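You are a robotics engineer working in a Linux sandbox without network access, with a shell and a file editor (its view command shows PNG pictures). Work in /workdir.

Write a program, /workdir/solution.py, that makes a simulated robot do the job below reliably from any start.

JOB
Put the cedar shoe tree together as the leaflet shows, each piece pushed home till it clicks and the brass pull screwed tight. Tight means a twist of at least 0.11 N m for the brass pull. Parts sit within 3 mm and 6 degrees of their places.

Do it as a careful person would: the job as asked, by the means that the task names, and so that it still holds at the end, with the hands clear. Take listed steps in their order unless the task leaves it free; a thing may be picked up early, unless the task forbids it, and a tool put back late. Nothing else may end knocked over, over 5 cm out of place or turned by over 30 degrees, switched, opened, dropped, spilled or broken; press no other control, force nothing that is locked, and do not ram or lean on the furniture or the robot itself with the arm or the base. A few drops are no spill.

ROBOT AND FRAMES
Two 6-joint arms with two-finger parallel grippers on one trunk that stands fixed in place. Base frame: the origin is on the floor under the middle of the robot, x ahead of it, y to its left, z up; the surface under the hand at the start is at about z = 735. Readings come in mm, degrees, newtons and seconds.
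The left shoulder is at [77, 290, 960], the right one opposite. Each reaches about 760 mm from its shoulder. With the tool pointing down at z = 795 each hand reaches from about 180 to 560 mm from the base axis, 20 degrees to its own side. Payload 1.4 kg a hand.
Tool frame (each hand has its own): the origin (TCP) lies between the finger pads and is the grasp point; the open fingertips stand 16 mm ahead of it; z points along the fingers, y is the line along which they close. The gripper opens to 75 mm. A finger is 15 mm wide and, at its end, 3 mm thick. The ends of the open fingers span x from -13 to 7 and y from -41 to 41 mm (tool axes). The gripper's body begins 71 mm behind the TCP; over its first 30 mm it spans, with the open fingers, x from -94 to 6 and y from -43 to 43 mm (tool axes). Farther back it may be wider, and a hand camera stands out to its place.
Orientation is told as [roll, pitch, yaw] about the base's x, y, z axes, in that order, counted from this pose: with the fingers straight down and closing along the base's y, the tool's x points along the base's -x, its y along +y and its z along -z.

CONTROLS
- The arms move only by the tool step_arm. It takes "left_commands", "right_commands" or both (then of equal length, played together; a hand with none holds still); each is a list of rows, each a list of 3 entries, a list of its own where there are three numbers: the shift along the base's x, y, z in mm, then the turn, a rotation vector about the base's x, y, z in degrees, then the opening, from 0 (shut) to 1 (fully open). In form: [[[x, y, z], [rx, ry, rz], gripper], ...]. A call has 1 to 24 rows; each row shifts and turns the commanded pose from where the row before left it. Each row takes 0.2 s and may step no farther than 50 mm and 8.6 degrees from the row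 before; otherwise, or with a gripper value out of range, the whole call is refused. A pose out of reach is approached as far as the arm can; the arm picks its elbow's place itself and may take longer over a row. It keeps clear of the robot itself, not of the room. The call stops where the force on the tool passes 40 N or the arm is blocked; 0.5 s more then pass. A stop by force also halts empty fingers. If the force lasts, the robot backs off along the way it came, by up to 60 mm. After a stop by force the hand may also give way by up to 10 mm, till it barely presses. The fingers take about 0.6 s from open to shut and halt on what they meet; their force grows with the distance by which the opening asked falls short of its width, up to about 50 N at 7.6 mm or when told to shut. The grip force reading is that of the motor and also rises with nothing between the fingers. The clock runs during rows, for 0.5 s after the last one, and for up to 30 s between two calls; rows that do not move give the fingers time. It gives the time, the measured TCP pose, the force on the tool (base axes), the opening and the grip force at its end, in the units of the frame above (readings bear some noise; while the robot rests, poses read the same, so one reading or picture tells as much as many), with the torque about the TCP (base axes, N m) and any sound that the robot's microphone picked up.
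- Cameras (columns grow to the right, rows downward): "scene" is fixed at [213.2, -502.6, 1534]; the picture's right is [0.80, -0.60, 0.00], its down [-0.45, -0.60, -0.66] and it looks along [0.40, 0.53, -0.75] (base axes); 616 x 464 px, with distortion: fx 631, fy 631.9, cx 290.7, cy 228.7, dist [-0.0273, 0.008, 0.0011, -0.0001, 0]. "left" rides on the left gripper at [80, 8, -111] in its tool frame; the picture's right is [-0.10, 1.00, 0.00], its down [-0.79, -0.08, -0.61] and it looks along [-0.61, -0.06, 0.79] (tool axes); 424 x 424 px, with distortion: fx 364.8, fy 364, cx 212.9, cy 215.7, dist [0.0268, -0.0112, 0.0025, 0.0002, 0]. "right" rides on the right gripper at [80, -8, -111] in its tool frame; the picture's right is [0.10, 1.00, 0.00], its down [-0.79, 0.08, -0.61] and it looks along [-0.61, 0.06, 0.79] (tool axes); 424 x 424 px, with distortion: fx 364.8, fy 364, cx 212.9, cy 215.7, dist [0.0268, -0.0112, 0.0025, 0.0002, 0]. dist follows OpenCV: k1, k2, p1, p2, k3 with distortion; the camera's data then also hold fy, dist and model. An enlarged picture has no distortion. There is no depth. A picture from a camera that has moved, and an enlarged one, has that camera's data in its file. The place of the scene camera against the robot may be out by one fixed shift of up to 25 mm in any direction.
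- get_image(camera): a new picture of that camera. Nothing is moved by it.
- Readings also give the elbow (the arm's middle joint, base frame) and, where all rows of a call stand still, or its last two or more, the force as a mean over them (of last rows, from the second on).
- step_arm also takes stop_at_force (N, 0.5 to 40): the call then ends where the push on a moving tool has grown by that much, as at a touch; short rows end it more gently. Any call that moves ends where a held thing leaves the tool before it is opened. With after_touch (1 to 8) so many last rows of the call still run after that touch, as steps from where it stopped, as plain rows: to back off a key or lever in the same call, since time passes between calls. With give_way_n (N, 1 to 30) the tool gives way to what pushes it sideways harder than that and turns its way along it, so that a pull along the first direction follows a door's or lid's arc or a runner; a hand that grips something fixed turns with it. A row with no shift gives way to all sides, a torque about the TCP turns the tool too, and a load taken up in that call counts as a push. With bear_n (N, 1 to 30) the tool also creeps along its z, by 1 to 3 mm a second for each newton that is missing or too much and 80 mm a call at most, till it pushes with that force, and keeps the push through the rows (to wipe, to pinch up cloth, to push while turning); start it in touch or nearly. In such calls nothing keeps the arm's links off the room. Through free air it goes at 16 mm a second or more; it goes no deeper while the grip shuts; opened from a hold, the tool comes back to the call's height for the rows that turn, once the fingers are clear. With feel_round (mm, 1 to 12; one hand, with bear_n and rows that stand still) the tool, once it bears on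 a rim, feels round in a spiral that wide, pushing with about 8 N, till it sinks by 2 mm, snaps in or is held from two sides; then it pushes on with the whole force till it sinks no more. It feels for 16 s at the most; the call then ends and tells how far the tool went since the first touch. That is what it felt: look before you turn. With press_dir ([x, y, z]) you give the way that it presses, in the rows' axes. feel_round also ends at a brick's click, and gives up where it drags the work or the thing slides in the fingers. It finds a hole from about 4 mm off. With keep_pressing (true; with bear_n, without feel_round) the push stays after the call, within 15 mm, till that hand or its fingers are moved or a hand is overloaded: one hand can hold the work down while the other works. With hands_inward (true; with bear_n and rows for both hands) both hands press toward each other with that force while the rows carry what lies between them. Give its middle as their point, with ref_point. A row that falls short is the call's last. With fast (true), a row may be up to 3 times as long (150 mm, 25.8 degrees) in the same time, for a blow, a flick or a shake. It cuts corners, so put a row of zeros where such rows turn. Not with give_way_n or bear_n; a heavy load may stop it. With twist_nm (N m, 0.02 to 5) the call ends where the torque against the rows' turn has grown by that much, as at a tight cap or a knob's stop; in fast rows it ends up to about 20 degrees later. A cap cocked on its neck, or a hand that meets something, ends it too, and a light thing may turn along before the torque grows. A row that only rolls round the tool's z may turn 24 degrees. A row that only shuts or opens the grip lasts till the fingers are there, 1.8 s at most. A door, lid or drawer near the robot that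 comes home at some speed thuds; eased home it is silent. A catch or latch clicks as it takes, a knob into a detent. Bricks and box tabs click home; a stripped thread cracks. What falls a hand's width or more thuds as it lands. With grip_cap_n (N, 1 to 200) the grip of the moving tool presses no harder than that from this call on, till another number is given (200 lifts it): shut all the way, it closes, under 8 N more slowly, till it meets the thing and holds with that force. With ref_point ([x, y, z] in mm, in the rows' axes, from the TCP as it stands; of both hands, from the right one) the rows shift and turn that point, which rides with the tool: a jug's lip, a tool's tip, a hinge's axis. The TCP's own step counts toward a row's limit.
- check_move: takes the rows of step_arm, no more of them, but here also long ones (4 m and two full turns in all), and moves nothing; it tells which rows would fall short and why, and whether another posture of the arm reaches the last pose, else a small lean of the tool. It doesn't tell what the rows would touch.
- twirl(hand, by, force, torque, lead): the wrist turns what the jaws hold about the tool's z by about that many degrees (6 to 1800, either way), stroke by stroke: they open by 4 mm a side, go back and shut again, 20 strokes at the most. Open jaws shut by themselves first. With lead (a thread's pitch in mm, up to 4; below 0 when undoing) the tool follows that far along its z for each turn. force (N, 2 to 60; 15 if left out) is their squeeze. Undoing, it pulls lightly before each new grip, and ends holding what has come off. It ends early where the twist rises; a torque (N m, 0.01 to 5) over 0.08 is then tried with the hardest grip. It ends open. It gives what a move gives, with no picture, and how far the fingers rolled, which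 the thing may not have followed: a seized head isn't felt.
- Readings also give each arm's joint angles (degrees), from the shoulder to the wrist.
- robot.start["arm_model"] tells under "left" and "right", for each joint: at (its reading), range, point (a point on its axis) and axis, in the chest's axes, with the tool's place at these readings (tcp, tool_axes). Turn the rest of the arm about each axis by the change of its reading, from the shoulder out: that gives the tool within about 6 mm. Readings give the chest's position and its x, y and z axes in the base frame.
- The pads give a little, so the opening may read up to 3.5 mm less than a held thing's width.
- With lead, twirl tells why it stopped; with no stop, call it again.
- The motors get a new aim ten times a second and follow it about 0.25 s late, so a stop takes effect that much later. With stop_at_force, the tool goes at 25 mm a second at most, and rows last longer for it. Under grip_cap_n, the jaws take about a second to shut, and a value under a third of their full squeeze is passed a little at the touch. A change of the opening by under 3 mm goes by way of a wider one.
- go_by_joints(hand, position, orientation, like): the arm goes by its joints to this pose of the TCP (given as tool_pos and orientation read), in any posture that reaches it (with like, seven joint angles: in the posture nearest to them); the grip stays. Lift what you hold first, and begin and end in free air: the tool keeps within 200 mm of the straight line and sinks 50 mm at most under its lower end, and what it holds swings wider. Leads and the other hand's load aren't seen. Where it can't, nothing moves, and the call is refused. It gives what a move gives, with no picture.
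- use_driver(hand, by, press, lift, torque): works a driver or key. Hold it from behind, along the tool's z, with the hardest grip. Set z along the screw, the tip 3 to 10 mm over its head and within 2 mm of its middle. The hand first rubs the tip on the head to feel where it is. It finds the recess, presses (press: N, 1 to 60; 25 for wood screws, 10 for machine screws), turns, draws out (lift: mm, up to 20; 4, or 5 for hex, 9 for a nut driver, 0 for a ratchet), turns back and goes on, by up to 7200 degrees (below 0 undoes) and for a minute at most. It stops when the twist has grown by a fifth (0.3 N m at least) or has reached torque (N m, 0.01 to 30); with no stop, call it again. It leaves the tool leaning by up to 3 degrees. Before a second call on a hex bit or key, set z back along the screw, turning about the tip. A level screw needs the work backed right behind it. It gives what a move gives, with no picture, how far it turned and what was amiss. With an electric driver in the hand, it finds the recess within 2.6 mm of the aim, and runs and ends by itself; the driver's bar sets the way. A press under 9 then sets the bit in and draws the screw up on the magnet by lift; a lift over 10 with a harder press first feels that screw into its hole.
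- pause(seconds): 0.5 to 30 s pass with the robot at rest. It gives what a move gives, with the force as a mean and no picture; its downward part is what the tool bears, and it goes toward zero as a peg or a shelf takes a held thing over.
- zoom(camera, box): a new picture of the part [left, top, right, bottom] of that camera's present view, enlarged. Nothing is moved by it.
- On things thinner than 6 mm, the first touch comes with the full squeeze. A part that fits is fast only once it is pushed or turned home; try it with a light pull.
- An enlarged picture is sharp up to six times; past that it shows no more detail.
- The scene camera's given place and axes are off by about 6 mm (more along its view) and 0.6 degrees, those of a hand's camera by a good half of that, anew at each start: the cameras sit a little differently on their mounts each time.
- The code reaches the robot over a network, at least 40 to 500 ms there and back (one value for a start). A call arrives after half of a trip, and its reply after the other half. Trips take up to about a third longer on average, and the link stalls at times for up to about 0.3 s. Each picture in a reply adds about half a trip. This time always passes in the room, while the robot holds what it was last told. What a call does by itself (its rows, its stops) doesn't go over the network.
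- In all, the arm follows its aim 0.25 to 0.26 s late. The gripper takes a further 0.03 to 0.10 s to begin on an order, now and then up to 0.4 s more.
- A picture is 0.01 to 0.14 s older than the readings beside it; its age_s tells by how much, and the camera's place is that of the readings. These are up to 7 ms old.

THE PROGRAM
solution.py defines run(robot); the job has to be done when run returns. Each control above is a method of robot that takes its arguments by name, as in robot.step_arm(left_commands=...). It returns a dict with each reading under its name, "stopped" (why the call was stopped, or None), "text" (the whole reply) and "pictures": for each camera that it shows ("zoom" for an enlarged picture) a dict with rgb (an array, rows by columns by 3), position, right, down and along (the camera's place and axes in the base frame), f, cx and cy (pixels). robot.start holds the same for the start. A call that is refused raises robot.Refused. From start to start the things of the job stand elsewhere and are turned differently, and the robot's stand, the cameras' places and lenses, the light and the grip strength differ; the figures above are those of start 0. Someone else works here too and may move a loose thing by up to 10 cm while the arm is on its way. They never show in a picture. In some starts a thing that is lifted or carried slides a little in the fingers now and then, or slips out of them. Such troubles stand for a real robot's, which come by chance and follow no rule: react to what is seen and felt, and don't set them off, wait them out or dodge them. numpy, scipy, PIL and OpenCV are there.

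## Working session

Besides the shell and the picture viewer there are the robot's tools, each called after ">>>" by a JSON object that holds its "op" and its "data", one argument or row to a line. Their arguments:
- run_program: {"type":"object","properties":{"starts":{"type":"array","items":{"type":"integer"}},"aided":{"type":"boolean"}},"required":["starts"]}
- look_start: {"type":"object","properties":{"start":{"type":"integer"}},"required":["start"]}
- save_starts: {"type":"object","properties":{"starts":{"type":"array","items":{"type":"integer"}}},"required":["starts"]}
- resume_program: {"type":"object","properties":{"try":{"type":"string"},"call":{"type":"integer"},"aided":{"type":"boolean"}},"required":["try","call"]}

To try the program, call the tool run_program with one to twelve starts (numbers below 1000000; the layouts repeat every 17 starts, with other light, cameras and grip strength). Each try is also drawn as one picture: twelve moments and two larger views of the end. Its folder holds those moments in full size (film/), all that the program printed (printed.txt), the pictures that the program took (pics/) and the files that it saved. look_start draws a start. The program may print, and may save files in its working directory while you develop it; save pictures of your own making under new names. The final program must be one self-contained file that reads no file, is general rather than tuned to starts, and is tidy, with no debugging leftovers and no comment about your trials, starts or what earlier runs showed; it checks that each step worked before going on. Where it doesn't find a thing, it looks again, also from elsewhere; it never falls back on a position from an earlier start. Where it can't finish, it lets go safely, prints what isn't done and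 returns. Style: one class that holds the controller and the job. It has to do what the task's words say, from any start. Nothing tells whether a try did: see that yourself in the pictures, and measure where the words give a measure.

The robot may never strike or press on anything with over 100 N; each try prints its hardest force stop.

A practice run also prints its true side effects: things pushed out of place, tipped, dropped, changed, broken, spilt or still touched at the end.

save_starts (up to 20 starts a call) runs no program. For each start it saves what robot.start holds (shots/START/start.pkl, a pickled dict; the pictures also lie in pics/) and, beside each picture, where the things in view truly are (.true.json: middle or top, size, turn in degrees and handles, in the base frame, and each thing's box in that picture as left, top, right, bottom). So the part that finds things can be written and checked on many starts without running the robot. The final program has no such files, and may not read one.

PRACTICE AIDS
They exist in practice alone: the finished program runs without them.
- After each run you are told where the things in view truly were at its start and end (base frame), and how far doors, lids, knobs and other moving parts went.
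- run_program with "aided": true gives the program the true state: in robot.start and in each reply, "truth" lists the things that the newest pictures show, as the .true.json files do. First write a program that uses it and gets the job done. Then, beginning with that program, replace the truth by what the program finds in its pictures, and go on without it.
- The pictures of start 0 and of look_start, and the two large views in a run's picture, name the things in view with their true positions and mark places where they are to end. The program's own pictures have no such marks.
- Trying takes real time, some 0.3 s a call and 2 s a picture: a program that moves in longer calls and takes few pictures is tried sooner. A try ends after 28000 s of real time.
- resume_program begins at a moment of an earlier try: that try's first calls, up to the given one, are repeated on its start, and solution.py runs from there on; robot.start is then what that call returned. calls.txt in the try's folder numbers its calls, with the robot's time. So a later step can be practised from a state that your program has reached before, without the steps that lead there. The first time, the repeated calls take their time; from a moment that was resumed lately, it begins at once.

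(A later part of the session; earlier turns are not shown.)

```bash
cd /workdir; cat src/00_head.py; cat src/shapes.txt | cut -c1-140 | head -40; cat src/02_helpers.py
```

```text
"""Puts the cedar shoe tree together: side wing, two tubes, heel block, brass pull.

The arms are soft and their readings are some degrees off, so every part is located by fitting
its outline in the hand cameras' pictures. One Kalman filter holds the parts' poses, the arms'
joint offsets and the cameras' mounts. Lengths are in mm, angles in degrees, forces in N.
"""
from functools import partial
from itertools import product
from types import SimpleNamespace as Record

import cv2
import numpy as np
from scipy.ndimage import gaussian_filter1d, map_coordinates
from scipy.spatial import ConvexHull
from scipy.spatial.transform import Rotation

TABLE = 735.0
FULL_GAP = 75.0
DOWN = np.diag([-1.0, 1.0, -1.0, 1.0])
JOINTS = [0, 1, 3, 4, 5, 6]
STIFFNESS = np.array([80.0, 80.0, 80.0, 10.0, 10.0, 10.0])  # N m per radian
FRICTION = np.array([0.18, 0.35, 0.25, 0.2, 0.15, 0.2])  # lag of a moving joint
LEEWAY = np.array([6, 6, 22, 8, 8, 11])  # kept from the joints' limits

# A finger's sections in the tool frame: z, front x, back x, inner y, outer y.
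FINGER = np.array([[16, 3.5, -3.3, 0, 2.5], [15.3, 6.4, -5.3, 0, 2.7], [0, 6.5, -18.7, 0, 4],
                   [-12, 6.3, -29.6, 0.9, 7.7], [-20, 6.9, -34.8, 0.9, 10.5],
                   [-35, 6.8, -49.7, 1.7, 16.9], [-60, 7, -92, 1.5, 27]])
# The gripper's body and its camera: half the width, and the corners' x and z.
HAND = [(45, [(-64, -45), (-94, -62), (-94, -100), (-45, -160), (8, -160), (8, -45)]),
        (20, [(8, -100), (97, -98), (100, -120), (8, -160)])]
SHELF = (185.0, 915.0)  # front and top of the robot's own shelf
# How far beyond its outline a solid of each kind is taken to hide edges.
MARGINS = {"wood": 1.2, "brass": 1.2, "dark": 0.7, "hole": 2.5}

# Spots on the table to look at, and where a hand hovers to see what it is about to grip.
LOOKOUTS = [("right", (490, -180)), ("left", (460, 80)), ("right", (480, -400)),
            ("right", (590, -50)), ("right", (650, -290)), ("left", (570, 150)),
            ("right", (370, -80)), ("left", (360, 60)), ("right", (350, -300)),
            ("left", (450, 260))]
HOVER = (25, 0, -95)
NEAR = 420.0  # up to here the arms are steady enough to join parts
FARTHEST = 700.0  # beyond this there is only the leaflet, with its drawings of the parts

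# Where the parts belong in the toe's frame, and how deep a tube sits in a block.
WING_SEAT = (0, -0.8, 0)
TUBE_SEATS = [(-35.5, 1, 14), (-35.5, 1, 36)]
HEEL_SEAT = (-68.5, -2.2, 0)
PULL_SEAT = (-90.5, -2.2, 50)
SOCKET = 20.0
# Aims tried one after another at a hole: across the camera's view, and along it.
SEARCH = [(0, 0), (0, 1.8), (0, -1.8), (1.8, 0), (-1.8, 0), (0, 3.6), (0, -3.6), (1.8, 2),
          (-1.8, 2), (1.8, -2), (-1.8, -2)]
TIGHT = 0.24  # N m as read: the 0.11 asked for, plus the joints' friction and noise

# How a part is gripped: fingertips' place in its frame, the hand's yaws and leans (the first is
# best), its largest roll, turns of the part that leave its shape alone, how far back the fingers
# clear it, their gap round it, its width, the squeeze.
TOE_GRIP = Record(tip=(37, 11.5, 6), yaws=(180, 174, 186), leans=(22, 16, 10), roll=24, turns=[0],
                  clearance=55, gap=75, width=51, force=40)
PAIR_GRIP = Record(tip=(5, -5, 6), yaws=[180], leans=(20, 14, 26), roll=4, turns=[0],
                   clearance=60, gap=75, width=68, force=40)
WING_GRIP = Record(tip=(36, -28.5, 5), yaws=(180, 174, 168, 162, 186, 192), leans=(20, 15, 10),
                   roll=20, turns=[0], clearance=55, gap=35, width=24, force=35)
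TUBE_GRIP = Record(tip=(-8, 0, -8), yaws=(0, 6, -6), leans=(20, 16), roll=24, turns=(0, 180),
                   clearance=40, gap=30, width=8, force=45)
HEEL_GRIP = Record(tip=(-20, 0, 12), yaws=(0, 6, -6, 12, -12), leans=(16, 12, 8), roll=20,
                   turns=[0], clearance=60, gap=72, width=52, force=40)
FETCH_GRIP = Record(tip=(2, 0, 9), yaws=[0], leans=(30, 35), roll=0, turns=(0, 20, -20, 40, -40),
                    clearance=45, gap=46, width=24, force=35)
SCREW_GRIP = Record(tip=(0, 0, 8), yaws=[0], leans=[0], roll=0, turns=(-30, -60, 0, -90),
                    clearance=45, gap=46, width=24, force=35)
# For a pull that lies on its side: two grips that can stand it up, and one that can only move it.
RIGHTING_GRIPS = [Record(tip=(4.7, 0, 13.5), yaws=[yaw], leans=[lean], roll=0, turns=[0],
                         clearance=45, gap=46, width=24, force=35)
                  for yaw, lean in ((180, -32), (0, 42))]
SHIFTING_GRIPS = [Record(tip=(8.5, 0, 17), yaws=[yaw], leans=leans, roll=0, turns=[0],
                         clearance=45, gap=46, width=24, force=35)
                  for yaw, leans in ((180, (-64, -49)), (0, (84, 99)))]
# The parted fingertips, just above the toe's front, before they hold it down.
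STEADY_GRIP = Record(tip=(90, 0, 31), yaws=(180, 170, 190), leans=(38, 34), roll=0, turns=[0],
                     clearance=50, gap=26)

# What a piece of work needs round a part: free areas (x from, x to, y from, y to) and hand poses
# within reach (arm, fingertips, yaw, lean).
WING_WORK = Record(areas=[(-25, 120, -74, 44)],
                   poses=[("right", (36, -52, 13), 180, 20), ("right", (42, -66, 5), 180, 20),
                          ("right", (5, -5, 6), 180, 20), ("right", (37, 11.5, 6), 180, 22),
                          ("right", (65, -5, 87), 180, 20)])
REAR_WORK = Record(areas=[(-10, 120, -46, 42), (-195, 0, -20, 20), (-175, -60, -44, 40)],
                   poses=[("right", (90, 0, 23), 180, 38), ("right", (168, 0, 90), 180, 38),
                          ("right", (5, -5, 6), 180, 20), ("left", (-25, 1, 72), 0, 20),
                          ("left", (-135, 1, 75), 0, 20), ("left", (-43, 1, 6), 0, 20),
                          ("left", (-135, -2, 8), 0, 16), ("left", (-90, -2, 58), 10, 0),
                          ("left", (-90, -2, 100), 60, 0), ("left", (-90, -2, 58), 110, 0)])
# The part of the tube rest that lies under one tube.
BED = [[x, y, 4] for x in range(-44, 45, 11) for y in (-17, 0, 17)]

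# Corners of the wooden parts. Toe and wing share a frame: x runs from the rear face to the tip.
# The heel's x points out of its drilled face. All stand on z = 0.
TOE_CORNERS = """
0,23.7,0 0,-15,0 0,26.1,31.1 0,25.7,36.4 0,-15,51.9 0,10.5,52 15.8,3.2,52.2 30.9,35,0 26.4,1.1,49.2
42.6,37.8,0 35.2,36.3,13.4 44.2,36.6,18.6 35.5,35.8,19.6 46.6,38.3,12.5 55.7,38.1,0 57.7,37.4,12.5
56.5,35,18 59.9,-15,33.5 69.8,35.1,0 70.9,34.3,12.3 70.6,30.9,17.8 82.5,30.5,0 84.1,29.2,12.3
84.5,24.3,19.1 93.9,24.7,0 102.4,19.3,0 96.3,22.9,12.7 102.7,-15,18.5 97,17.5,19.5 95.4,-15,22
96.6,3.7,25.9 109.5,13.6,0 113.5,3.9,0 114.7,-5.6,0 107.1,-15,0 114.7,-7.8,5.2 106.7,-15,10.5
111,-11.3,11.7 113,10.2,12.9 105.7,16.4,14.3 106.2,-15,14.7 111.7,-10,16.1 114.3,5.1,18.3
107.4,11,19.2 112.6,-6,19.3 112.9,-0.8,20.6 106.7,2.1,22.9 117.9,-2.2,5.1 117.7,4.3,7.5
115.8,-5.4,16 117.5,-0.5,16.6"""
WING_CORNERS = """
0,-35.2,0 0,-16,0 0,-35.7,18.8 0,-34.3,30.1 0,-32.4,34.4 0,-16,48.6 12.5,-37.6,0 11.5,-16,45.7
23.5,-39.5,0 20.9,-39.4,13.4 18.1,-38.2,21 19.9,-35.3,29 23.3,-16,42.4 33,-40.7,0 30.4,-40.9,12.2
28,-39.8,18.9 29.2,-36.1,25.8 41.4,-40.7,0 39.5,-41.2,11.5 38.6,-39.9,17.3 38.8,-36,22.9 48.5,-40,0
49.1,-40,10.6 49.1,-38.4,15.8 48.9,-34.9,20.5 49.5,-16,34.6 56.4,-38.3,0 59.3,-37.4,9.8
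59.1,-36,14.5 67.5,-35,0 69.6,-34.1,9.2 68.8,-33.4,13.5 68.9,-30.1,18.2 78.8,-30.7,0 79,-30.6,8.4
77.9,-30.2,12.7 78,-26.6,18 88.3,-26.1,0 93.7,-23,6.8 87.1,-26.9,7.5 86.5,-26.5,12.5
94.3,-22.3,12.7 93.3,-20.7,16.9 86.1,-23.4,17.7 90.7,-16,21.8 95.9,-21.8,0 100.6,-18.7,0
104.4,-16,0 104.2,-16,9.4 100.2,-18.6,11.9 103.6,-16,14 99.1,-18.4,15.6 101.4,-16,16.7
96.7,-16,19.5"""
HEEL_CORNERS = """
-57.3,6.8,0 -58.3,0,0 -57.1,-7.1,0 -57.8,8.7,8 -58.9,1.6,8 -58.6,-6.1,8 -55.9,-10.8,8 -55.1,12.3,28
-57.7,6.2,28 -58.6,0.4,28 -58,-4.8,28 -56,-10.1,28 -55.8,6.3,39 -57.3,0,39 -55.5,-7.1,39
-49.9,17.3,0 -54.4,12.6,0 -53.6,-13.3,0 -48.3,-18.3,0 -46.9,20.1,8 -52.5,15.8,8 -52.8,-15.2,8
-46.3,-20.2,8 -45,21.3,17 -49.5,18.7,17 -53.6,14.9,17 -53.9,-14.3,17 -49,-18.7,17 -50.1,17.4,28
-51.3,-16.1,28 -49.5,15.9,39 -53.9,11.7,39 -52.1,-13.1,39 -49.2,-16.1,39 -45.5,16.4,50
-50.4,12.2,50 -53.3,7.1,50 -54.7,-0.1,50 -53.1,-7.5,50 -49.4,-12.8,50 -45,-16.3,50 -42.6,21.9,0
-42.1,-21.6,0 -35.5,-23.6,0 -38.2,23.9,8 -36.4,-24.1,8 -39.3,23.6,17 -44.7,-21.3,17 -39.5,-23.4,17
-36.4,24,28 -43.9,21.5,28 -43.8,-21.2,28 -35.1,-23.9,28 -36.1,22.8,39 -43.7,19.7,39 -45,-18.7,39
-37.6,-21.9,39 -40.1,19.2,50 -40.3,-18.6,50 -34.2,24.3,0 -25.9,-25.1,0 -27.2,26,8 -25.5,-25.7,8
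-31.1,25.7,17 -30.6,-25.4,17 -27.2,25.4,28 -25,-25.3,28 -26.6,24,39 -26.1,-23.9,39 -33,21,50
-34.2,-20.3,50 -25.3,-21.6,50 -25,25.4,0 -18.8,26.5,17 -17,-26.7,17 -15.5,25.5,28 -23.8,22.1,50
-13.6,25.3,0 -13.6,-25.8,0 -14.3,26.2,8 -13.6,-26.5,8 -13.5,-25.9,28 -11.8,22.3,50 -13.5,-22.3,50
0,23.8,0 0,-26,0 0,24.4,8 0,-26.6,8 0,24.7,17 0,-26.9,17 0,24,28 0,-26.2,28 0,-24.7,39 0,21.4,50
0,-22.6,50"""

Trouble = RuntimeError


def among(thing, things):
    return any(thing is other for other in things)


def frame(shift=(0, 0, 0), turn=(0, 0, 0)):
    """A pose from a position and a rotation vector."""
    pose = np.eye(4)
    pose[:3, :3] = cv2.Rodrigues(np.radians(np.asarray(turn, float)))[0]
    pose[:3, 3] = shift
    return pose


def inverse(pose):
    return np.linalg.inv(pose)


def rotvec(matrix):
    return Rotation.from_matrix(matrix[:3, :3]).as_rotvec(degrees=True)


def twist(start, end):
    """Shift and turn from one pose to another, in the first one's axes."""
    step = inverse(start) @ end
    return np.r_[step[:3, 3], rotvec(step)]


def stride(start, end):
    """Shift and turn from one pose to another, in the base's axes."""
    return np.r_[end[:3, 3] - start[:3, 3], rotvec(end[:3, :3] @ start[:3, :3].T)]


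def nudged(pose, step):
    return pose @ frame(step[:3], step[3:])


def shifted(pose, shift):
    return frame(shift) @ pose


def between(start, end, share):
    step = stride(start, end) * share
    pose = frame(turn=step[3:]) @ start
    pose[:3, 3] = start[:3, 3] + step[:3]
    return pose


def apply(pose, points):
    return np.asarray(points, float) @ pose[:3, :3].T + pose[:3, 3]


def heading(pose):
    return np.degrees(np.arctan2(pose[1, 0], pose[0, 0]))


def on_table(x, y, yaw):
    return frame((x, y, TABLE), (0, 0, yaw))


def paced(start, goals, speed):
    """Poses a row apart on straight lines through the goals, slower at both ends."""
    poses = [start]
    for goal in goals:
        first, step = poses[-1], stride(poses[-1], goal)
        length = max(np.linalg.norm(step[:3]), 6 * np.linalg.norm(step[3:]))
        if length > 0.01:
            shares = np.linspace(0, 1, 2 + int(length / speed))[1:]
            poses += [between(first, goal, share) for share in shares]
    if len(poses) == 1:
        return poses
    while np.linalg.norm(stride(*poses[-2:])) > 10:
        poses.insert(-1, between(*poses[-2:], 0.55))
    if np.linalg.norm(stride(*poses[:2])) > 20:
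        poses.insert(1, between(*poses[:2], 0.35))
    return poses[1:]


def room(site, areas, points):
    """How far these areas round a site stay from the points."""
    x, y, _ = apply(inverse(site), points).T
    return min(np.maximum(np.maximum(x0 - x, x - x1), np.maximum(y0 - y, y - y1)).min()
               for x0, x1, y0, y1 in areas)


def hand_pose(tip, yaw, lean=0.0, roll=0.0):
    """The tool with its fingertips at tip, its body toward yaw, leaning to its camera's side."""
    return (frame(tip, (0, 0, yaw)) @ frame(turn=(roll, 0, 0)) @ frame(turn=(0, -lean, 0))
            @ DOWN @ frame((0, 0, -16)))


def piece(points, material, axis=(0, 0, 1)):
    """A convex solid with its corners, its bounding planes and, if it is round, its axis."""
    hull = ConvexHull(points)
    planes = np.unique(hull.equations.round(4), axis=0)
    return Record(points=np.asarray(points, float)[hull.vertices], planes=planes,
                  material=material, axis=np.array(axis, float))


def carved(corners):
    return piece([[float(v) for v in c.split(",")] for c in corners.split()], "wood")


def turned(profile, pose=np.eye(4), material="brass"):
    """A round piece from (z, radius) pairs."""
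    angles = np.radians(np.arange(0, 360, 15))
    rings = [np.c_[r * np.cos(angles), r * np.sin(angles), z + 0 * angles] for z, r in profile]
    return piece(apply(pose, np.vstack(rings)), material, pose[:3, 2])


def placed(part, pose):
    return piece(apply(pose, part.points), part.material, pose[:3, :3] @ part.axis)


def gripper_pieces(gap):
    """Both fingertips first, then the rest of the fingers and the body."""
    levels = [np.array([[x, y + gap / 2, z] for x in (front, back) for y in (inner, outer)])
              for z, front, back, inner, outer in FINGER]
    spans = [levels[:3]] + [levels[i:i + 2] for i in range(2, len(levels) - 1)]
    fingers = [piece(np.vstack(span) * [1, side, 1], "dark") for span in spans for side in (1, -1)]
    body = [[x, y, z] for x in (-94, 8) for y in (-80, 80) for z in (-100, -58)]
    return fingers + [piece(body, "dark")]


def forward(arm, q):
    """Tool pose and Jacobian (per degree) at these joint angles."""
    pose, axes, points = np.eye(4), [], []
    for axis, point, angle in zip(arm.axes, arm.points, q - arm.zero):
        axes.append(pose[:3, :3] @ axis)
        points.append(apply(pose, point))
        joint = frame(turn=axis * angle)
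        joint[:3, 3] = point - joint[:3, :3] @ point
        pose = pose @ joint
    pose = pose @ arm.zero_pose
    axes = np.array(axes)
    return pose, np.vstack([np.radians(np.cross(axes, pose[:3, 3] - points)).T, axes.T])


def joints_for(arm, goal, q, margin=0.0):
    """Joint angles near q that give this tool pose, and by how much they miss it."""
    weight = np.array([1, 1, 1, 4, 4, 4.0])
    for _ in range(40):
        pose, jacobian = forward(arm, q)
        miss = stride(pose, goal) * weight
        if np.abs(miss).max() < 0.01:
            break
        jacobian = jacobian * weight[:, None]
        step = np.linalg.solve(jacobian.T @ jacobian + 0.03 * np.eye(6), jacobian.T @ miss)
        step *= min(1.0, 20 / np.abs(step).max())
        q = np.clip(q + step, arm.limits[:, 0] + margin, arm.limits[:, 1] - margin)
    return q, np.linalg.norm(miss)


def camera_pose(picture):
    axes = np.transpose([picture["right"], picture["down"], picture["along"]])
    return frame(picture["position"], rotvec(axes))


def project(view, points):
    return points[:, :2] / np.maximum(points[:, 2:], 1.0) * view.focal + view.centre


def sample(image, pixels):
    return map_coordinates(image, [pixels[..., 1], pixels[..., 0]], order=1, mode="nearest")


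def colour_maps(view, rgb, table):
    """Per material: a signal that falls across its edge, where it is, and where it is not."""
    red, green, blue = (rgb * table[1] / table).transpose(2, 0, 1)
    r, g, b = ((cv2.GaussianBlur(rgb, (0, 0), 0.8) + 6) / table).transpose(2, 0, 1)
    ruddy, yellow = np.log(r / g), np.log(g / b)
    view.signal = {"wood": red - green, "brass": green - 0.4 * red - 0.9 * blue,
                   "dark": -0.5 * red, "hole": -0.5 * red}
    view.patch = {"wood": (ruddy > 0.22) & (yellow < 0.55), "brass": yellow > 0.48}
    view.inside = {"wood": view.patch["wood"], "brass": view.patch["brass"] | (b < 0.55),
                   "dark": (r < 0.55) & (ruddy < 0.2), "hole": r < 0.35}
    view.outside = {"wood": (ruddy < 0.12) & (yellow < 0.25), "dark": r > 0.55,
                    "brass": (yellow < 0.42) | (ruddy > 0.3), "hole": (ruddy > 0.22) & (r > 0.2)}
    view.murky = (g < 0.36) & (ruddy < 0.15) & (yellow < 0.25)


def outline(view, part, pose, spacing):
    """Points along a convex piece's outline (camera frame), with outward picture normals."""
    corners = apply(pose, part.points)
    corners = corners[corners[:, 2] > 12]
    if len(corners) < 4:
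        return np.zeros((0, 3)), np.zeros((0, 2))
    pixels = project(view, corners)
    ring = cv2.convexHull(pixels.astype(np.float32), returnPoints=False)[:, 0]
    after = np.roll(ring, -1)
    sides = pixels[after] - pixels[ring]
    lengths = np.linalg.norm(sides, axis=1) + 1e-9
    ends = np.r_[0, np.cumsum(lengths)]
    along = np.arange(spacing / 2, ends[-1], spacing)
    side = np.searchsorted(ends, along) - 1
    share = ((along - ends[side]) / lengths[side])[:, None]
    first, second = corners[ring[side]], corners[after[side]]
    near, far = (1 - share) / first[:, 2:], share / second[:, 2:]
    normals = sides[side][:, ::-1] * [1, -1] / lengths[side, None]
    return (first * near + second * far) / (near + far), normals


def covered(points, material, solids):
    """Which outline points lie behind a solid, or before brass, a hole or their own material."""
    hidden = np.zeros(len(points), bool)
    for kind, planes in solids:
        slope = points @ planes[:, :3].T
        cut = -planes[:, 3] / np.where(np.abs(slope) < 1e-9, 1e-9, slope)
        enter = np.where(slope < 0, cut, 0).max(1)
        leave = np.where(slope > 0, cut, np.inf).min(1)
        hidden |= (enter < leave) & ((enter < 1) | (kind in (material, "brass", "hole")))
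    return hidden


def solid(part, pose, margin):
    planes = part.planes @ inverse(pose)
    planes[:, 3] -= margin
    return part.material, planes


def glancing_rim(part, rays, outward):
    """Width of the rim in which polished brass mirrors its background and so seems to end."""
    slant = 1 - (rays @ part.axis) ** 2 / (rays ** 2).sum(1) + 1e-6
    sideways = np.clip(1 - (outward @ part.axis) ** 2 / slant, 0, 1)
    return 0.11 * (part.material == "brass") * sideways / np.maximum(slant, 0.15)


def find_edges(view, pixels, normals, material, reach):
    """Distance along each normal to the material's edge, and whether there is one."""
    steps = np.arange(-reach - 3, reach + 3.01, 0.5)
    track = pixels[:, None] + normals[:, None] * steps[None, :, None]
    fall = -gaussian_filter1d(sample(view.signal[material], track), 1.6, axis=1, order=1)
    column, row = np.clip(track.round().astype(int), 0, view.size - 1).transpose(2, 0, 1)
    inside, outside = view.inside[material][row, column], view.outside[material][row, column]
    fitting = (inside[:, :-12] | inside[:, 2:-10]) & (outside[:, 12:] | outside[:, 10:-2])
    score = fall[:, 6:-6] * fitting * np.exp(-0.5 * (steps[6:-6] / reach) ** 2)
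    best, index = score.argmax(1) + 6, np.arange(len(pixels))
    before, peak, after = fall[index, best - 1], fall[index, best], fall[index, best + 1]
    fine = np.clip(0.5 * (before - after) / np.minimum(before - 2 * peak + after, -1e-9), -1, 1)
    return steps[best] + 0.5 * fine, score.max(1) > 0.5
```

```bash
cd /workdir; cat src/03_core.py
```

```text
class ShoeTreeJob:
    """The controller (sensing, seeing, moving) and the steps of the job."""

    def __init__(self, robot):
        self.robot = robot
        self.left, self.right = self.arms = [self.make_arm("left", 0), self.make_arm("right", 12)]
        along_x = frame(turn=(0, 90, 0))
        tube = [turned([(-53.5, 2.8), (-51.3, 4.5), (51.3, 4.5), (53.5, 2.8)], along_x)]
        pull = [turned([(12, 7.7), (16, 12.3), (24.3, 12.3), (27.3, 8.5), (28.7, 3)]),
                turned([(0, 7.7), (12, 7.7)])]
        stud = turned([(50, 3), (60.5, 3), (62, 1.8)], frame((-22, 0, 0)))
        self.hand = [piece([[x, y, z] for x, z in corners for y in (-half, half)], "dark")
                     for half, corners in HAND]
        standing = [Record(pose=np.eye(4), yaws=range(0, 360, 12))]
        lying = [Record(pose=frame((0, 0, z)), yaws=range(-180, 0, 6)) for z in (18, 4.5)]
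        upright = Record(pose=np.eye(4), yaws=[0])
        fallen = Record(pose=frame((0, 0, 7.4), (0, 74, 0)), yaws=range(0, 360, 20))
        self.things = []
        self.toe = self.make_thing("toe block", [carved(TOE_CORNERS)], TOE_GRIP, standing)
        self.toe.holes = [turned([(-0.2, 4.8), (0, 4.8)], frame((0, y, z + 0.6)) @ along_x, "hole")
                          for _, y, z in TUBE_SEATS]
        self.wing = self.make_thing("side wing", [carved(WING_CORNERS)], WING_GRIP, standing)
        self.heel = self.make_thing("heel block", [carved(HEEL_CORNERS), stud], HEEL_GRIP, standing)
        self.tubes = [self.make_thing(name, tube, TUBE_GRIP, lying, spin=3)
                      for name in ("first tube", "second tube")]
        self.pull = self.make_thing("brass pull", pull, SCREW_GRIP, [upright, fallen], spin=5)
        self.beds = {}
        arm_spread = [1.5, 2, 2, 2.5, 2.5, 2.5, 4, 3, 5, 0.3, 0.3, 0.3]
        self.cov = np.diag(np.r_[arm_spread, arm_spread, np.zeros(6 * len(self.things))] ** 2)
        self.clicks = self.fitted = 0
        self.sense(robot.start)
        for arm in self.arms:
            arm.command, arm.opening = arm.read, min(1.0, arm.gap / FULL_GAP)
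            arm.camera = inverse(arm.read) @ camera_pose(robot.start["pictures"][arm.name])

    def make_arm(self, name, slot):
        start = self.robot.start
        model = start["arm_model"][name]
        chest = np.eye(4)
        chest[:3, :3], chest[:3, 3] = np.transpose(start["chest axes"]), start["chest position"]
        axes = np.array(model["axis"])[JOINTS] @ chest[:3, :3].T
        tool = Rotation.from_matrix(chest[:3, :3] @ np.transpose(model["tool_axes"]))
        return Record(name=name, slot=slot, zero=np.array(model["at"])[JOINTS],
                      limits=np.array(model["range"])[JOINTS],
                      axes=axes / np.linalg.norm(axes, axis=1)[:, None],
                      points=apply(chest, np.array(model["point"])[JOINTS]),
                      zero_pose=frame(apply(chest, model["tcp"]), tool.as_rotvec(degrees=True)),
                      offsets=np.zeros(6), mount=np.zeros(6), sag=np.zeros(6), way=np.zeros(6),
                      q=None, table_colour=None, calibrated=False, astray=False)

    def make_thing(self, name, pieces, grip, rests, spin=None):
        """rests: the ways it can lie on the table; spin: the turn that its outline doesn't show."""
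        thing = Record(name=name, pieces=pieces, grip=grip, rests=rests, spin=spin, holes=[],
                       pose=None, origin=None, last=None, holder=None, seen=None,
                       slot=24 + 6 * len(self.things), middle=pieces[0].points.mean(0))
        self.things.append(thing)
        return thing

    # ---- What is known: readings and the filter

    def sense(self, reply):
        """Takes in a reply's readings."""
        for arm in self.arms:
            turn = Rotation.from_euler("xyz", reply[arm.name + "_orientation"], degrees=True)
            pose = frame(reply[arm.name + "_tool_pos"], turn.as_rotvec(degrees=True)) @ DOWN
            self.note_pose(arm, pose, np.array(reply[arm.name + "_joint angles"])[JOINTS])
            arm.gap, arm.twist = reply[arm.name + "_finger_gap"], reply[arm.name + "_ft_torque"][2]
        self.clicks += "snap" in reply["text"] or "click" in reply["text"]
        return reply

    def note_pose(self, arm, pose, angles):
        """Notes a tool's pose as read. The joint offsets grow less sure as the arm moves."""
        q = joints_for(arm, pose, angles, -5.0)[0]
        if arm.q is not None:
            moved, index = np.abs(q - arm.q), arm.slot + np.arange(6)
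            self.cov[index, index] += (0.002 * moved + 0.0008 * moved.mean()
                                       + 0.01 * np.minimum(moved, 1.0))
        arm.read, arm.q = pose, q

    def tool(self, arm, change=None):
        """The true pose of an arm's tool."""
        extra = 0 if change is None else change[arm.slot:arm.slot + 6]
        return forward(arm, arm.q + arm.offsets + extra)[0]

    def where(self, thing, change=None):
        """The true pose of a thing in the base frame."""
        pose = thing.pose if change is None else nudged(thing.pose, change[thing.slot:][:6])
        return self.tool(thing.holder, change) @ pose if thing.holder else pose

    def camera(self, view, change=None):
        arm = view.arm
        mount = arm.mount + (0 if change is None else change[arm.slot + 6:arm.slot + 12])
        return self.tool(arm, change) @ shifted(arm.camera, mount[:3]) @ frame(turn=mount[3:])

    def seen_from(self, view, thing, change=None):
        """A thing's pose in the camera's frame; None stands for the camera's own gripper."""
        pose = self.where(thing, change) if thing else self.tool(view.arm, change)
        return inverse(self.camera(view, change)) @ pose

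    def sensitivity(self, view, thing, change):
        """How that pose changes with the filter's state."""
        slots = set(range(view.arm.slot, view.arm.slot + 12))
        if thing:
            slots |= set(range(thing.slot, thing.slot + 6))
            if thing.holder:
                slots |= set(range(thing.holder.slot, thing.holder.slot + 6))
        pose, jacobian = self.seen_from(view, thing, change), np.zeros((6, len(change)))
        for slot in slots:
            probe = change.copy()
            probe[slot] += 0.01
            jacobian[:, slot] = twist(pose, self.seen_from(view, thing, probe)) / 0.01
        return pose, jacobian

    def absorb(self, view, thing, fit):
        """Updates the filter with a fitted outline."""
        change = np.zeros(len(self.cov))
        for _ in range(3):
            pose, jacobian = self.sensitivity(view, thing, change)
            spread = jacobian @ self.cov @ jacobian.T + 0.12 ** 2 * np.eye(6)
            gain = self.cov @ jacobian.T @ np.linalg.inv(np.eye(6) + fit.weight @ spread)
            change = gain @ (fit.pull - fit.weight @ (twist(fit.pose, pose) - jacobian @ change))
        self.cov -= gain @ fit.weight @ jacobian @ self.cov
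        self.cov = (self.cov + self.cov.T) / 2
        for arm in self.arms:
            arm.offsets = arm.offsets + change[arm.slot:arm.slot + 6]
            arm.mount = arm.mount + change[arm.slot + 6:arm.slot + 12]
        for other in self.things:
            if other.pose is not None:
                other.pose = nudged(other.pose, change[other.slot:other.slot + 6])

    def doubt(self, thing, shift, turn, afresh=False):
        """Allows that a thing has moved: along the table, or between the fingers."""
        block = slice(thing.slot, thing.slot + 6)
        if afresh:
            self.cov[block, :] = self.cov[:, block] = 0
        if thing.holder:
            to_thing = np.kron(np.eye(2), thing.pose[:3, :3].T)
            to_thing[:3, 3:] = np.radians(np.cross(thing.pose[:3, :3].T, thing.pose[:3, 3])) * -1
            spread = to_thing * [shift, shift / 3, shift, turn / 2, turn, turn / 2]
        else:
            rise = min(shift, 3.0) * (thing.pose[2, 3] > TABLE + 40)
            spread = np.kron(np.eye(2), thing.pose[:3, :3].T) * [shift, shift, rise, 0, 0, turn]
        if thing.spin:
            spread[thing.spin] = 0
        self.cov[block, block] += spread @ spread.T

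    def lay(self, thing, pose, shift=3.0, turn=3.0):
        """Notes that a thing lies on the table at about this pose."""
        rest = min(thing.rests, key=lambda rest: np.linalg.norm(
            (pose[2] - rest.pose[2] - (0, 0, 0, TABLE)) * (30, 30, 30, 1)))
        yaw = heading(pose @ inverse(rest.pose)) if len(rest.yaws) > 1 else 0.0
        thing.holder, thing.pose = None, on_table(*pose[:2, 3], yaw) @ rest.pose
        self.doubt(thing, shift, turn, afresh=True)

    def forget(self, thing):
        """Notes that a thing has to be found anew, and where it was last."""
        if thing.pose is not None:
            thing.last = apply(self.where(thing), thing.middle)[:2]
        thing.holder = thing.pose = None

    # ---- Seeing

    def picture(self, arm):
        """A hand camera's view, taken once the arm has stopped swinging."""
        for _ in range(6):
            before, picture = arm.read, self.robot.get_image(camera=arm.name)["pictures"][arm.name]
            self.note_pose(arm, camera_pose(picture) @ inverse(arm.camera), arm.q)
            if np.linalg.norm(stride(before, arm.read)) < 2.2:
                break
        rgb = picture["rgb"].astype(np.float32)
        view = Record(arm=arm, size=np.array(rgb.shape[1::-1]),
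                      focal=np.array([picture["f"], picture.get("fy", picture["f"])]),
                      centre=np.array([picture["cx"], picture["cy"]]))
        lens = np.c_[np.r_[np.diag(view.focal), [[0, 0]]], np.r_[view.centre, 1]]
        grid = cv2.initUndistortRectifyMap(lens, np.array(picture.get("dist", np.zeros(5))), None,
                                           lens, rgb.shape[1::-1], cv2.CV_32FC1)
        rgb = cv2.remap(rgb, *grid, cv2.INTER_CUBIC, borderMode=cv2.BORDER_REPLICATE).clip(0)
        if arm.table_colour is None:
            arm.table_colour = np.median(rgb[20:170, 60:-60].reshape(-1, 3), axis=0) + 6
        colour_maps(view, rgb, arm.table_colour)
        view.grippers = {hand.name: gripper_pieces(hand.gap) for hand in self.arms}
        return view

    def solids(self, view, apart_from):
        """All that may hide a thing, as (piece, pose in the camera's frame)."""
        back, found = inverse(self.camera(view)), []
        for thing in self.things:
            if thing is not apart_from and thing.pose is not None:
                found += [(part, back @ self.where(thing)) for part in thing.pieces + thing.holes]
        for hand in self.arms:
            if apart_from or hand is not view.arm:
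                pose = back @ self.tool(hand)
                found += [(part, pose) for part in view.grippers[hand.name]]
        return found

    def measure(self, view, pieces, pose, reach, others):
        """Edge offsets (mm) along the visible outline, and how a change of pose moves them."""
        rows, whole = [], 0
        for part in pieces:
            scale = max(apply(pose, part.points)[:, 2].mean(), 60) / view.focal[0]
            points, normals = outline(view, part, pose, max(2.0, 1.2 / scale))
            pixels = project(view, points)
            seam = 2.0 * (part.material == "wood")
            siblings = [solid(other, pose, 0.3 + seam * (other.material == "wood"))
                        for other in pieces if other is not part]
            keep = ~covered(points, part.material, siblings)
            whole += keep.sum()
            keep &= ((pixels > 5) & (pixels < view.size - 6)).all(1)
            keep[keep] = ~covered(points[keep], part.material, others)
            if not keep.any():
                continue
            points, normals, pixels = points[keep], normals[keep], pixels[keep]
            offsets, found = find_edges(view, pixels, normals, part.material,
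                                        np.ceil(max(1.5, reach / scale)))
            column, row = (pixels + 2.5 * normals).round().astype(int).T
            scales = points[:, 2] / view.focal[0]
            outward = np.c_[normals, -(normals * points[:, :2]).sum(1) / points[:, 2]]
            outward = outward @ pose[:3, :3]
            lever = np.radians(np.cross(apply(inverse(pose), points), outward))
            sector = np.floor(np.arctan2(normals[:, 1], normals[:, 0]) * 4 / np.pi)
            offsets = offsets * scales + glancing_rim(part, points @ pose[:3, :3], outward)
            table = np.c_[outward, lever, scales, offsets, found, sector]
            rows.append(table[found | ~view.murky[row, column]])
        rows = np.vstack(rows) if rows else np.zeros((0, 10))
        return rows[:, :7], rows[:, 7], rows[:, 8] > 0, rows[:, 9], whole

    def fit(self, view, thing, pieces, start, spread, reach):
        """Fits an outline from a guessed pose; quality is the share of it that lies on edges."""
        others = [solid(part, pose, MARGINS[part.material])
                  for part, pose in self.solids(view, thing)]
        prior = np.zeros((7, 7))
        prior[:6, :6], prior[6, 6] = np.linalg.inv(spread + 0.12 ** 2 * np.eye(6)), 1 / 0.3 ** 2
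        state, reaches = np.zeros(7), [reach]
        while reaches[-1] > 0.8:
            reaches.append(reaches[-1] * 0.75)
        for reach in reaches + reaches[-1:] * 2:
            pose = nudged(start, state[:6])
            slopes, offsets, found, sectors, whole = self.measure(view, pieces, pose, reach, others)
            if found.sum() < 8:
                return Record(quality=0.0, shown=len(found) / max(whole, 1), count=len(found))
            pixel = slopes[:, 6]
            error = offsets - pixel * state[6]
            noise = np.hypot(np.hypot(0.25, 0.5 * pixel), 0.4 * reach)
            weights = found / noise ** 2 / (1 + (2 * error / noise) ** 2)
            normal = slopes.T @ (slopes * weights[:, None])
            state += np.linalg.solve(normal + prior, slopes.T @ (weights * error) - prior @ state)
        pull = slopes.T @ (weights * offsets)
        lump = normal[:6, 6] / (normal[6, 6] + prior[6, 6])
        close = found & (np.abs(error) < np.maximum(0.45, 0.8 * pixel))
        _, sector, crowd = np.unique(sectors, return_inverse=True, return_counts=True)
        quality = np.average(close, weights=1 / np.maximum(crowd[sector], 4))
        strain = state @ prior @ state
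        return Record(pose=pose, weight=normal[:6, :6] - np.outer(lump, normal[6, :6]),
                      pull=pull[:6] - lump * pull[6], shown=len(found) / whole, count=len(found),
                      quality=quality - 0.01 * max(0.0, strain - 20), strain=strain)

    def expect(self, view, thing):
        """Where a thing should show in the camera's frame, and the covariance of that."""
        pose, jacobian = self.sensitivity(view, thing, np.zeros(len(self.cov)))
        return pose, jacobian @ self.cov @ jacobian.T

    def track(self, view, thing, pieces, needed=True):
        """Looks for pieces where they are expected. True: seen; False: gone; None: unclear."""
        settled, best = self.cov, None
        for shift, turn, penalty in [(0.15, 0.15, 0.0), (4.0, 6.0, 0.06)][:1 + needed]:
            self.cov = settled.copy()
            if thing:
                self.doubt(thing, shift, turn)
            pose, spread = self.expect(view, thing)
            sigma = np.sqrt(np.abs(np.diag(spread)))
            reach = np.clip(2 * (sigma[:3].max() + 0.8 * sigma[3:].max()), 2.0, 10.0)
            fit = self.fit(view, thing, pieces, pose, spread, reach)
            fit.cov, fit.quality = self.cov, fit.quality - penalty
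            fit.hidden = fit.count < (40 if not needed else 10 if fit.shown > 0.2 else 20)
            if not best or (fit.quality > best.quality and not fit.hidden):
                best = fit
            if best.hidden or best.quality > 0.85:
                break
        if best.hidden or best.quality < (0.6 if needed else 0.8):
            self.cov = settled
            return None if best.hidden or best.quality > 0.5 else False
        self.cov = best.cov
        self.absorb(view, thing, best)
        return True

    def guesses(self, view, thing):
        """Poses on the table at which a thing's shape covers patches of its colour, best first."""
        material, camera = thing.pieces[0].material, self.camera(view)
        mask = cv2.morphologyEx(view.patch[material].astype(np.uint8), cv2.MORPH_CLOSE,
                                np.ones((3, 3)))
        evidence = 2 * mask.astype(np.float32) - 1
        for part, pose in self.solids(view, thing):
            corners = apply(pose, part.points)
            if (corners[:, 2] > 12).all():
                hull = cv2.convexHull(project(view, corners).astype(np.int32))
                cv2.fillConvexPoly(evidence, hull, 0)
            elif part.material == "dark":
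                evidence[view.murky] = 0

        def under(pixel, lying):
            ray = camera[:3, :3] @ np.r_[(pixel - view.centre) / view.focal, 1]
            centre = apply(lying, thing.middle)
            spot = camera[:3, 3] + ray * (camera[2, 3] - centre[2]) / max(-ray[2], 0.1)
            return shifted(lying, spot - centre)

        ways = [on_table(0, 0, yaw) @ rest.pose for rest in thing.rests for yaw in rest.yaws]
        pad, found = 150, []
        padded = cv2.copyMakeBorder(evidence, pad, pad, pad, pad, cv2.BORDER_CONSTANT, value=0)
        _, _, boxes, middles = cv2.connectedComponentsWithStats((evidence > 0).astype(np.uint8))
        for (x, y, width, height, area), middle in zip(boxes[1:], middles[1:]):
            for lying in ways if area > 60 else []:
                pose = inverse(camera) @ under(middle, lying)
                shapes = [project(view, apply(pose, part.points)) - middle
                          for part in thing.pieces[:2] if part.material == material]
                half = int(np.abs(np.vstack(shapes)).max()) + 5
                if half > pad or pose[2, 3] > 750:
                    continue
                stamp = np.zeros((2 * half + 1, 2 * half + 1), np.float32)
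                for shape in shapes:
                    hull = cv2.convexHull((8 * (shape + half)).astype(np.int32))
                    cv2.fillConvexPoly(stamp, hull, 1, shift=3)
                if area < 0.25 * stamp.sum():
                    continue
                rim = cv2.dilate(stamp, np.ones((7, 7))) - stamp
                window = padded[y + pad - half:y + height + pad + half,
                                x + pad - half:x + width + pad + half]
                scores = cv2.matchTemplate(window, stamp / stamp.sum() - rim / rim.sum(),
                                           cv2.TM_CCORR)
                _, score, _, peak = cv2.minMaxLoc(scores)
                found.append((score, under(np.add(peak, (x, y)), lying)))
        found.sort(key=lambda guess: -guess[0])
        chosen = []
        for score, pose in found:
            gaps = [twist(pose @ frame(thing.middle), other @ frame(thing.middle))
                    for other in chosen]
            new = all(np.linalg.norm(gap[:3]) > 12 or np.linalg.norm(gap[3:]) > 21 for gap in gaps)
            if score > 0.8 and new and pose[0, 3] < FARTHEST and len(chosen) < 10:
                chosen.append(pose)
        if thing is self.pull and self.toe.pose is not None and not among(self.heel, self.things):
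            chosen.append(self.over_stud(3, 0))
        return chosen

    def slips(self, thing):
        """Poses to which a held thing may have slid down or swung round in the fingers."""
        down = -self.tool(thing.holder)[2, :3] * [1, 0, 1]
        return [frame(down * drop, (0, swing, 0)) @ thing.pose
                for drop in (0, 10, 20) for swing in (0, -15, 15, -30, 30)]

    def detect(self, view, thing):
        """Looks for a thing anywhere in this picture: on the table, or between the fingers."""
        known, settled, fits = thing.pose, self.cov.copy(), []
        for pose in self.slips(thing) if thing.holder else self.guesses(view, thing):
            thing.pose = pose
            self.doubt(thing, 6.0, 8.0, afresh=True)
            fit = self.fit(view, thing, thing.pieces, *self.expect(view, thing), 5.0)
            if fit.quality > 0.75 and (fit.count > 25 if thing.holder else fit.shown > 0.6):
                unusual = abs(pose[2, 3] - TABLE - thing.rests[0].pose[2, 3]) > 1
                fit.guess, fit.score = pose, 100 * fit.quality - fit.strain - 8 * unusual
                fits.append(fit)
        thing.pose, self.cov = known, settled
        if known is not None:
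            pose, spread = self.expect(view, thing)
            for fit in sorted(fits, key=lambda fit: -fit.score):
                gap = twist(pose, fit.pose)
                blend = np.eye(6) + (spread + np.eye(6)) @ fit.weight
                alike = thing.holder or abs(fit.guess[2, 3] - known[2, 3]) < 5
                if alike and gap @ fit.weight @ np.linalg.solve(blend, gap) < 25:
                    self.absorb(view, thing, fit)
                    return True
        if fits:
            best = max(fits, key=lambda fit: fit.score)
            thing.pose = best.guess
            self.doubt(thing, 8.0 if thing.holder else 50.0, 15.0, afresh=True)
            self.absorb(view, thing, best)
        return bool(fits)
```

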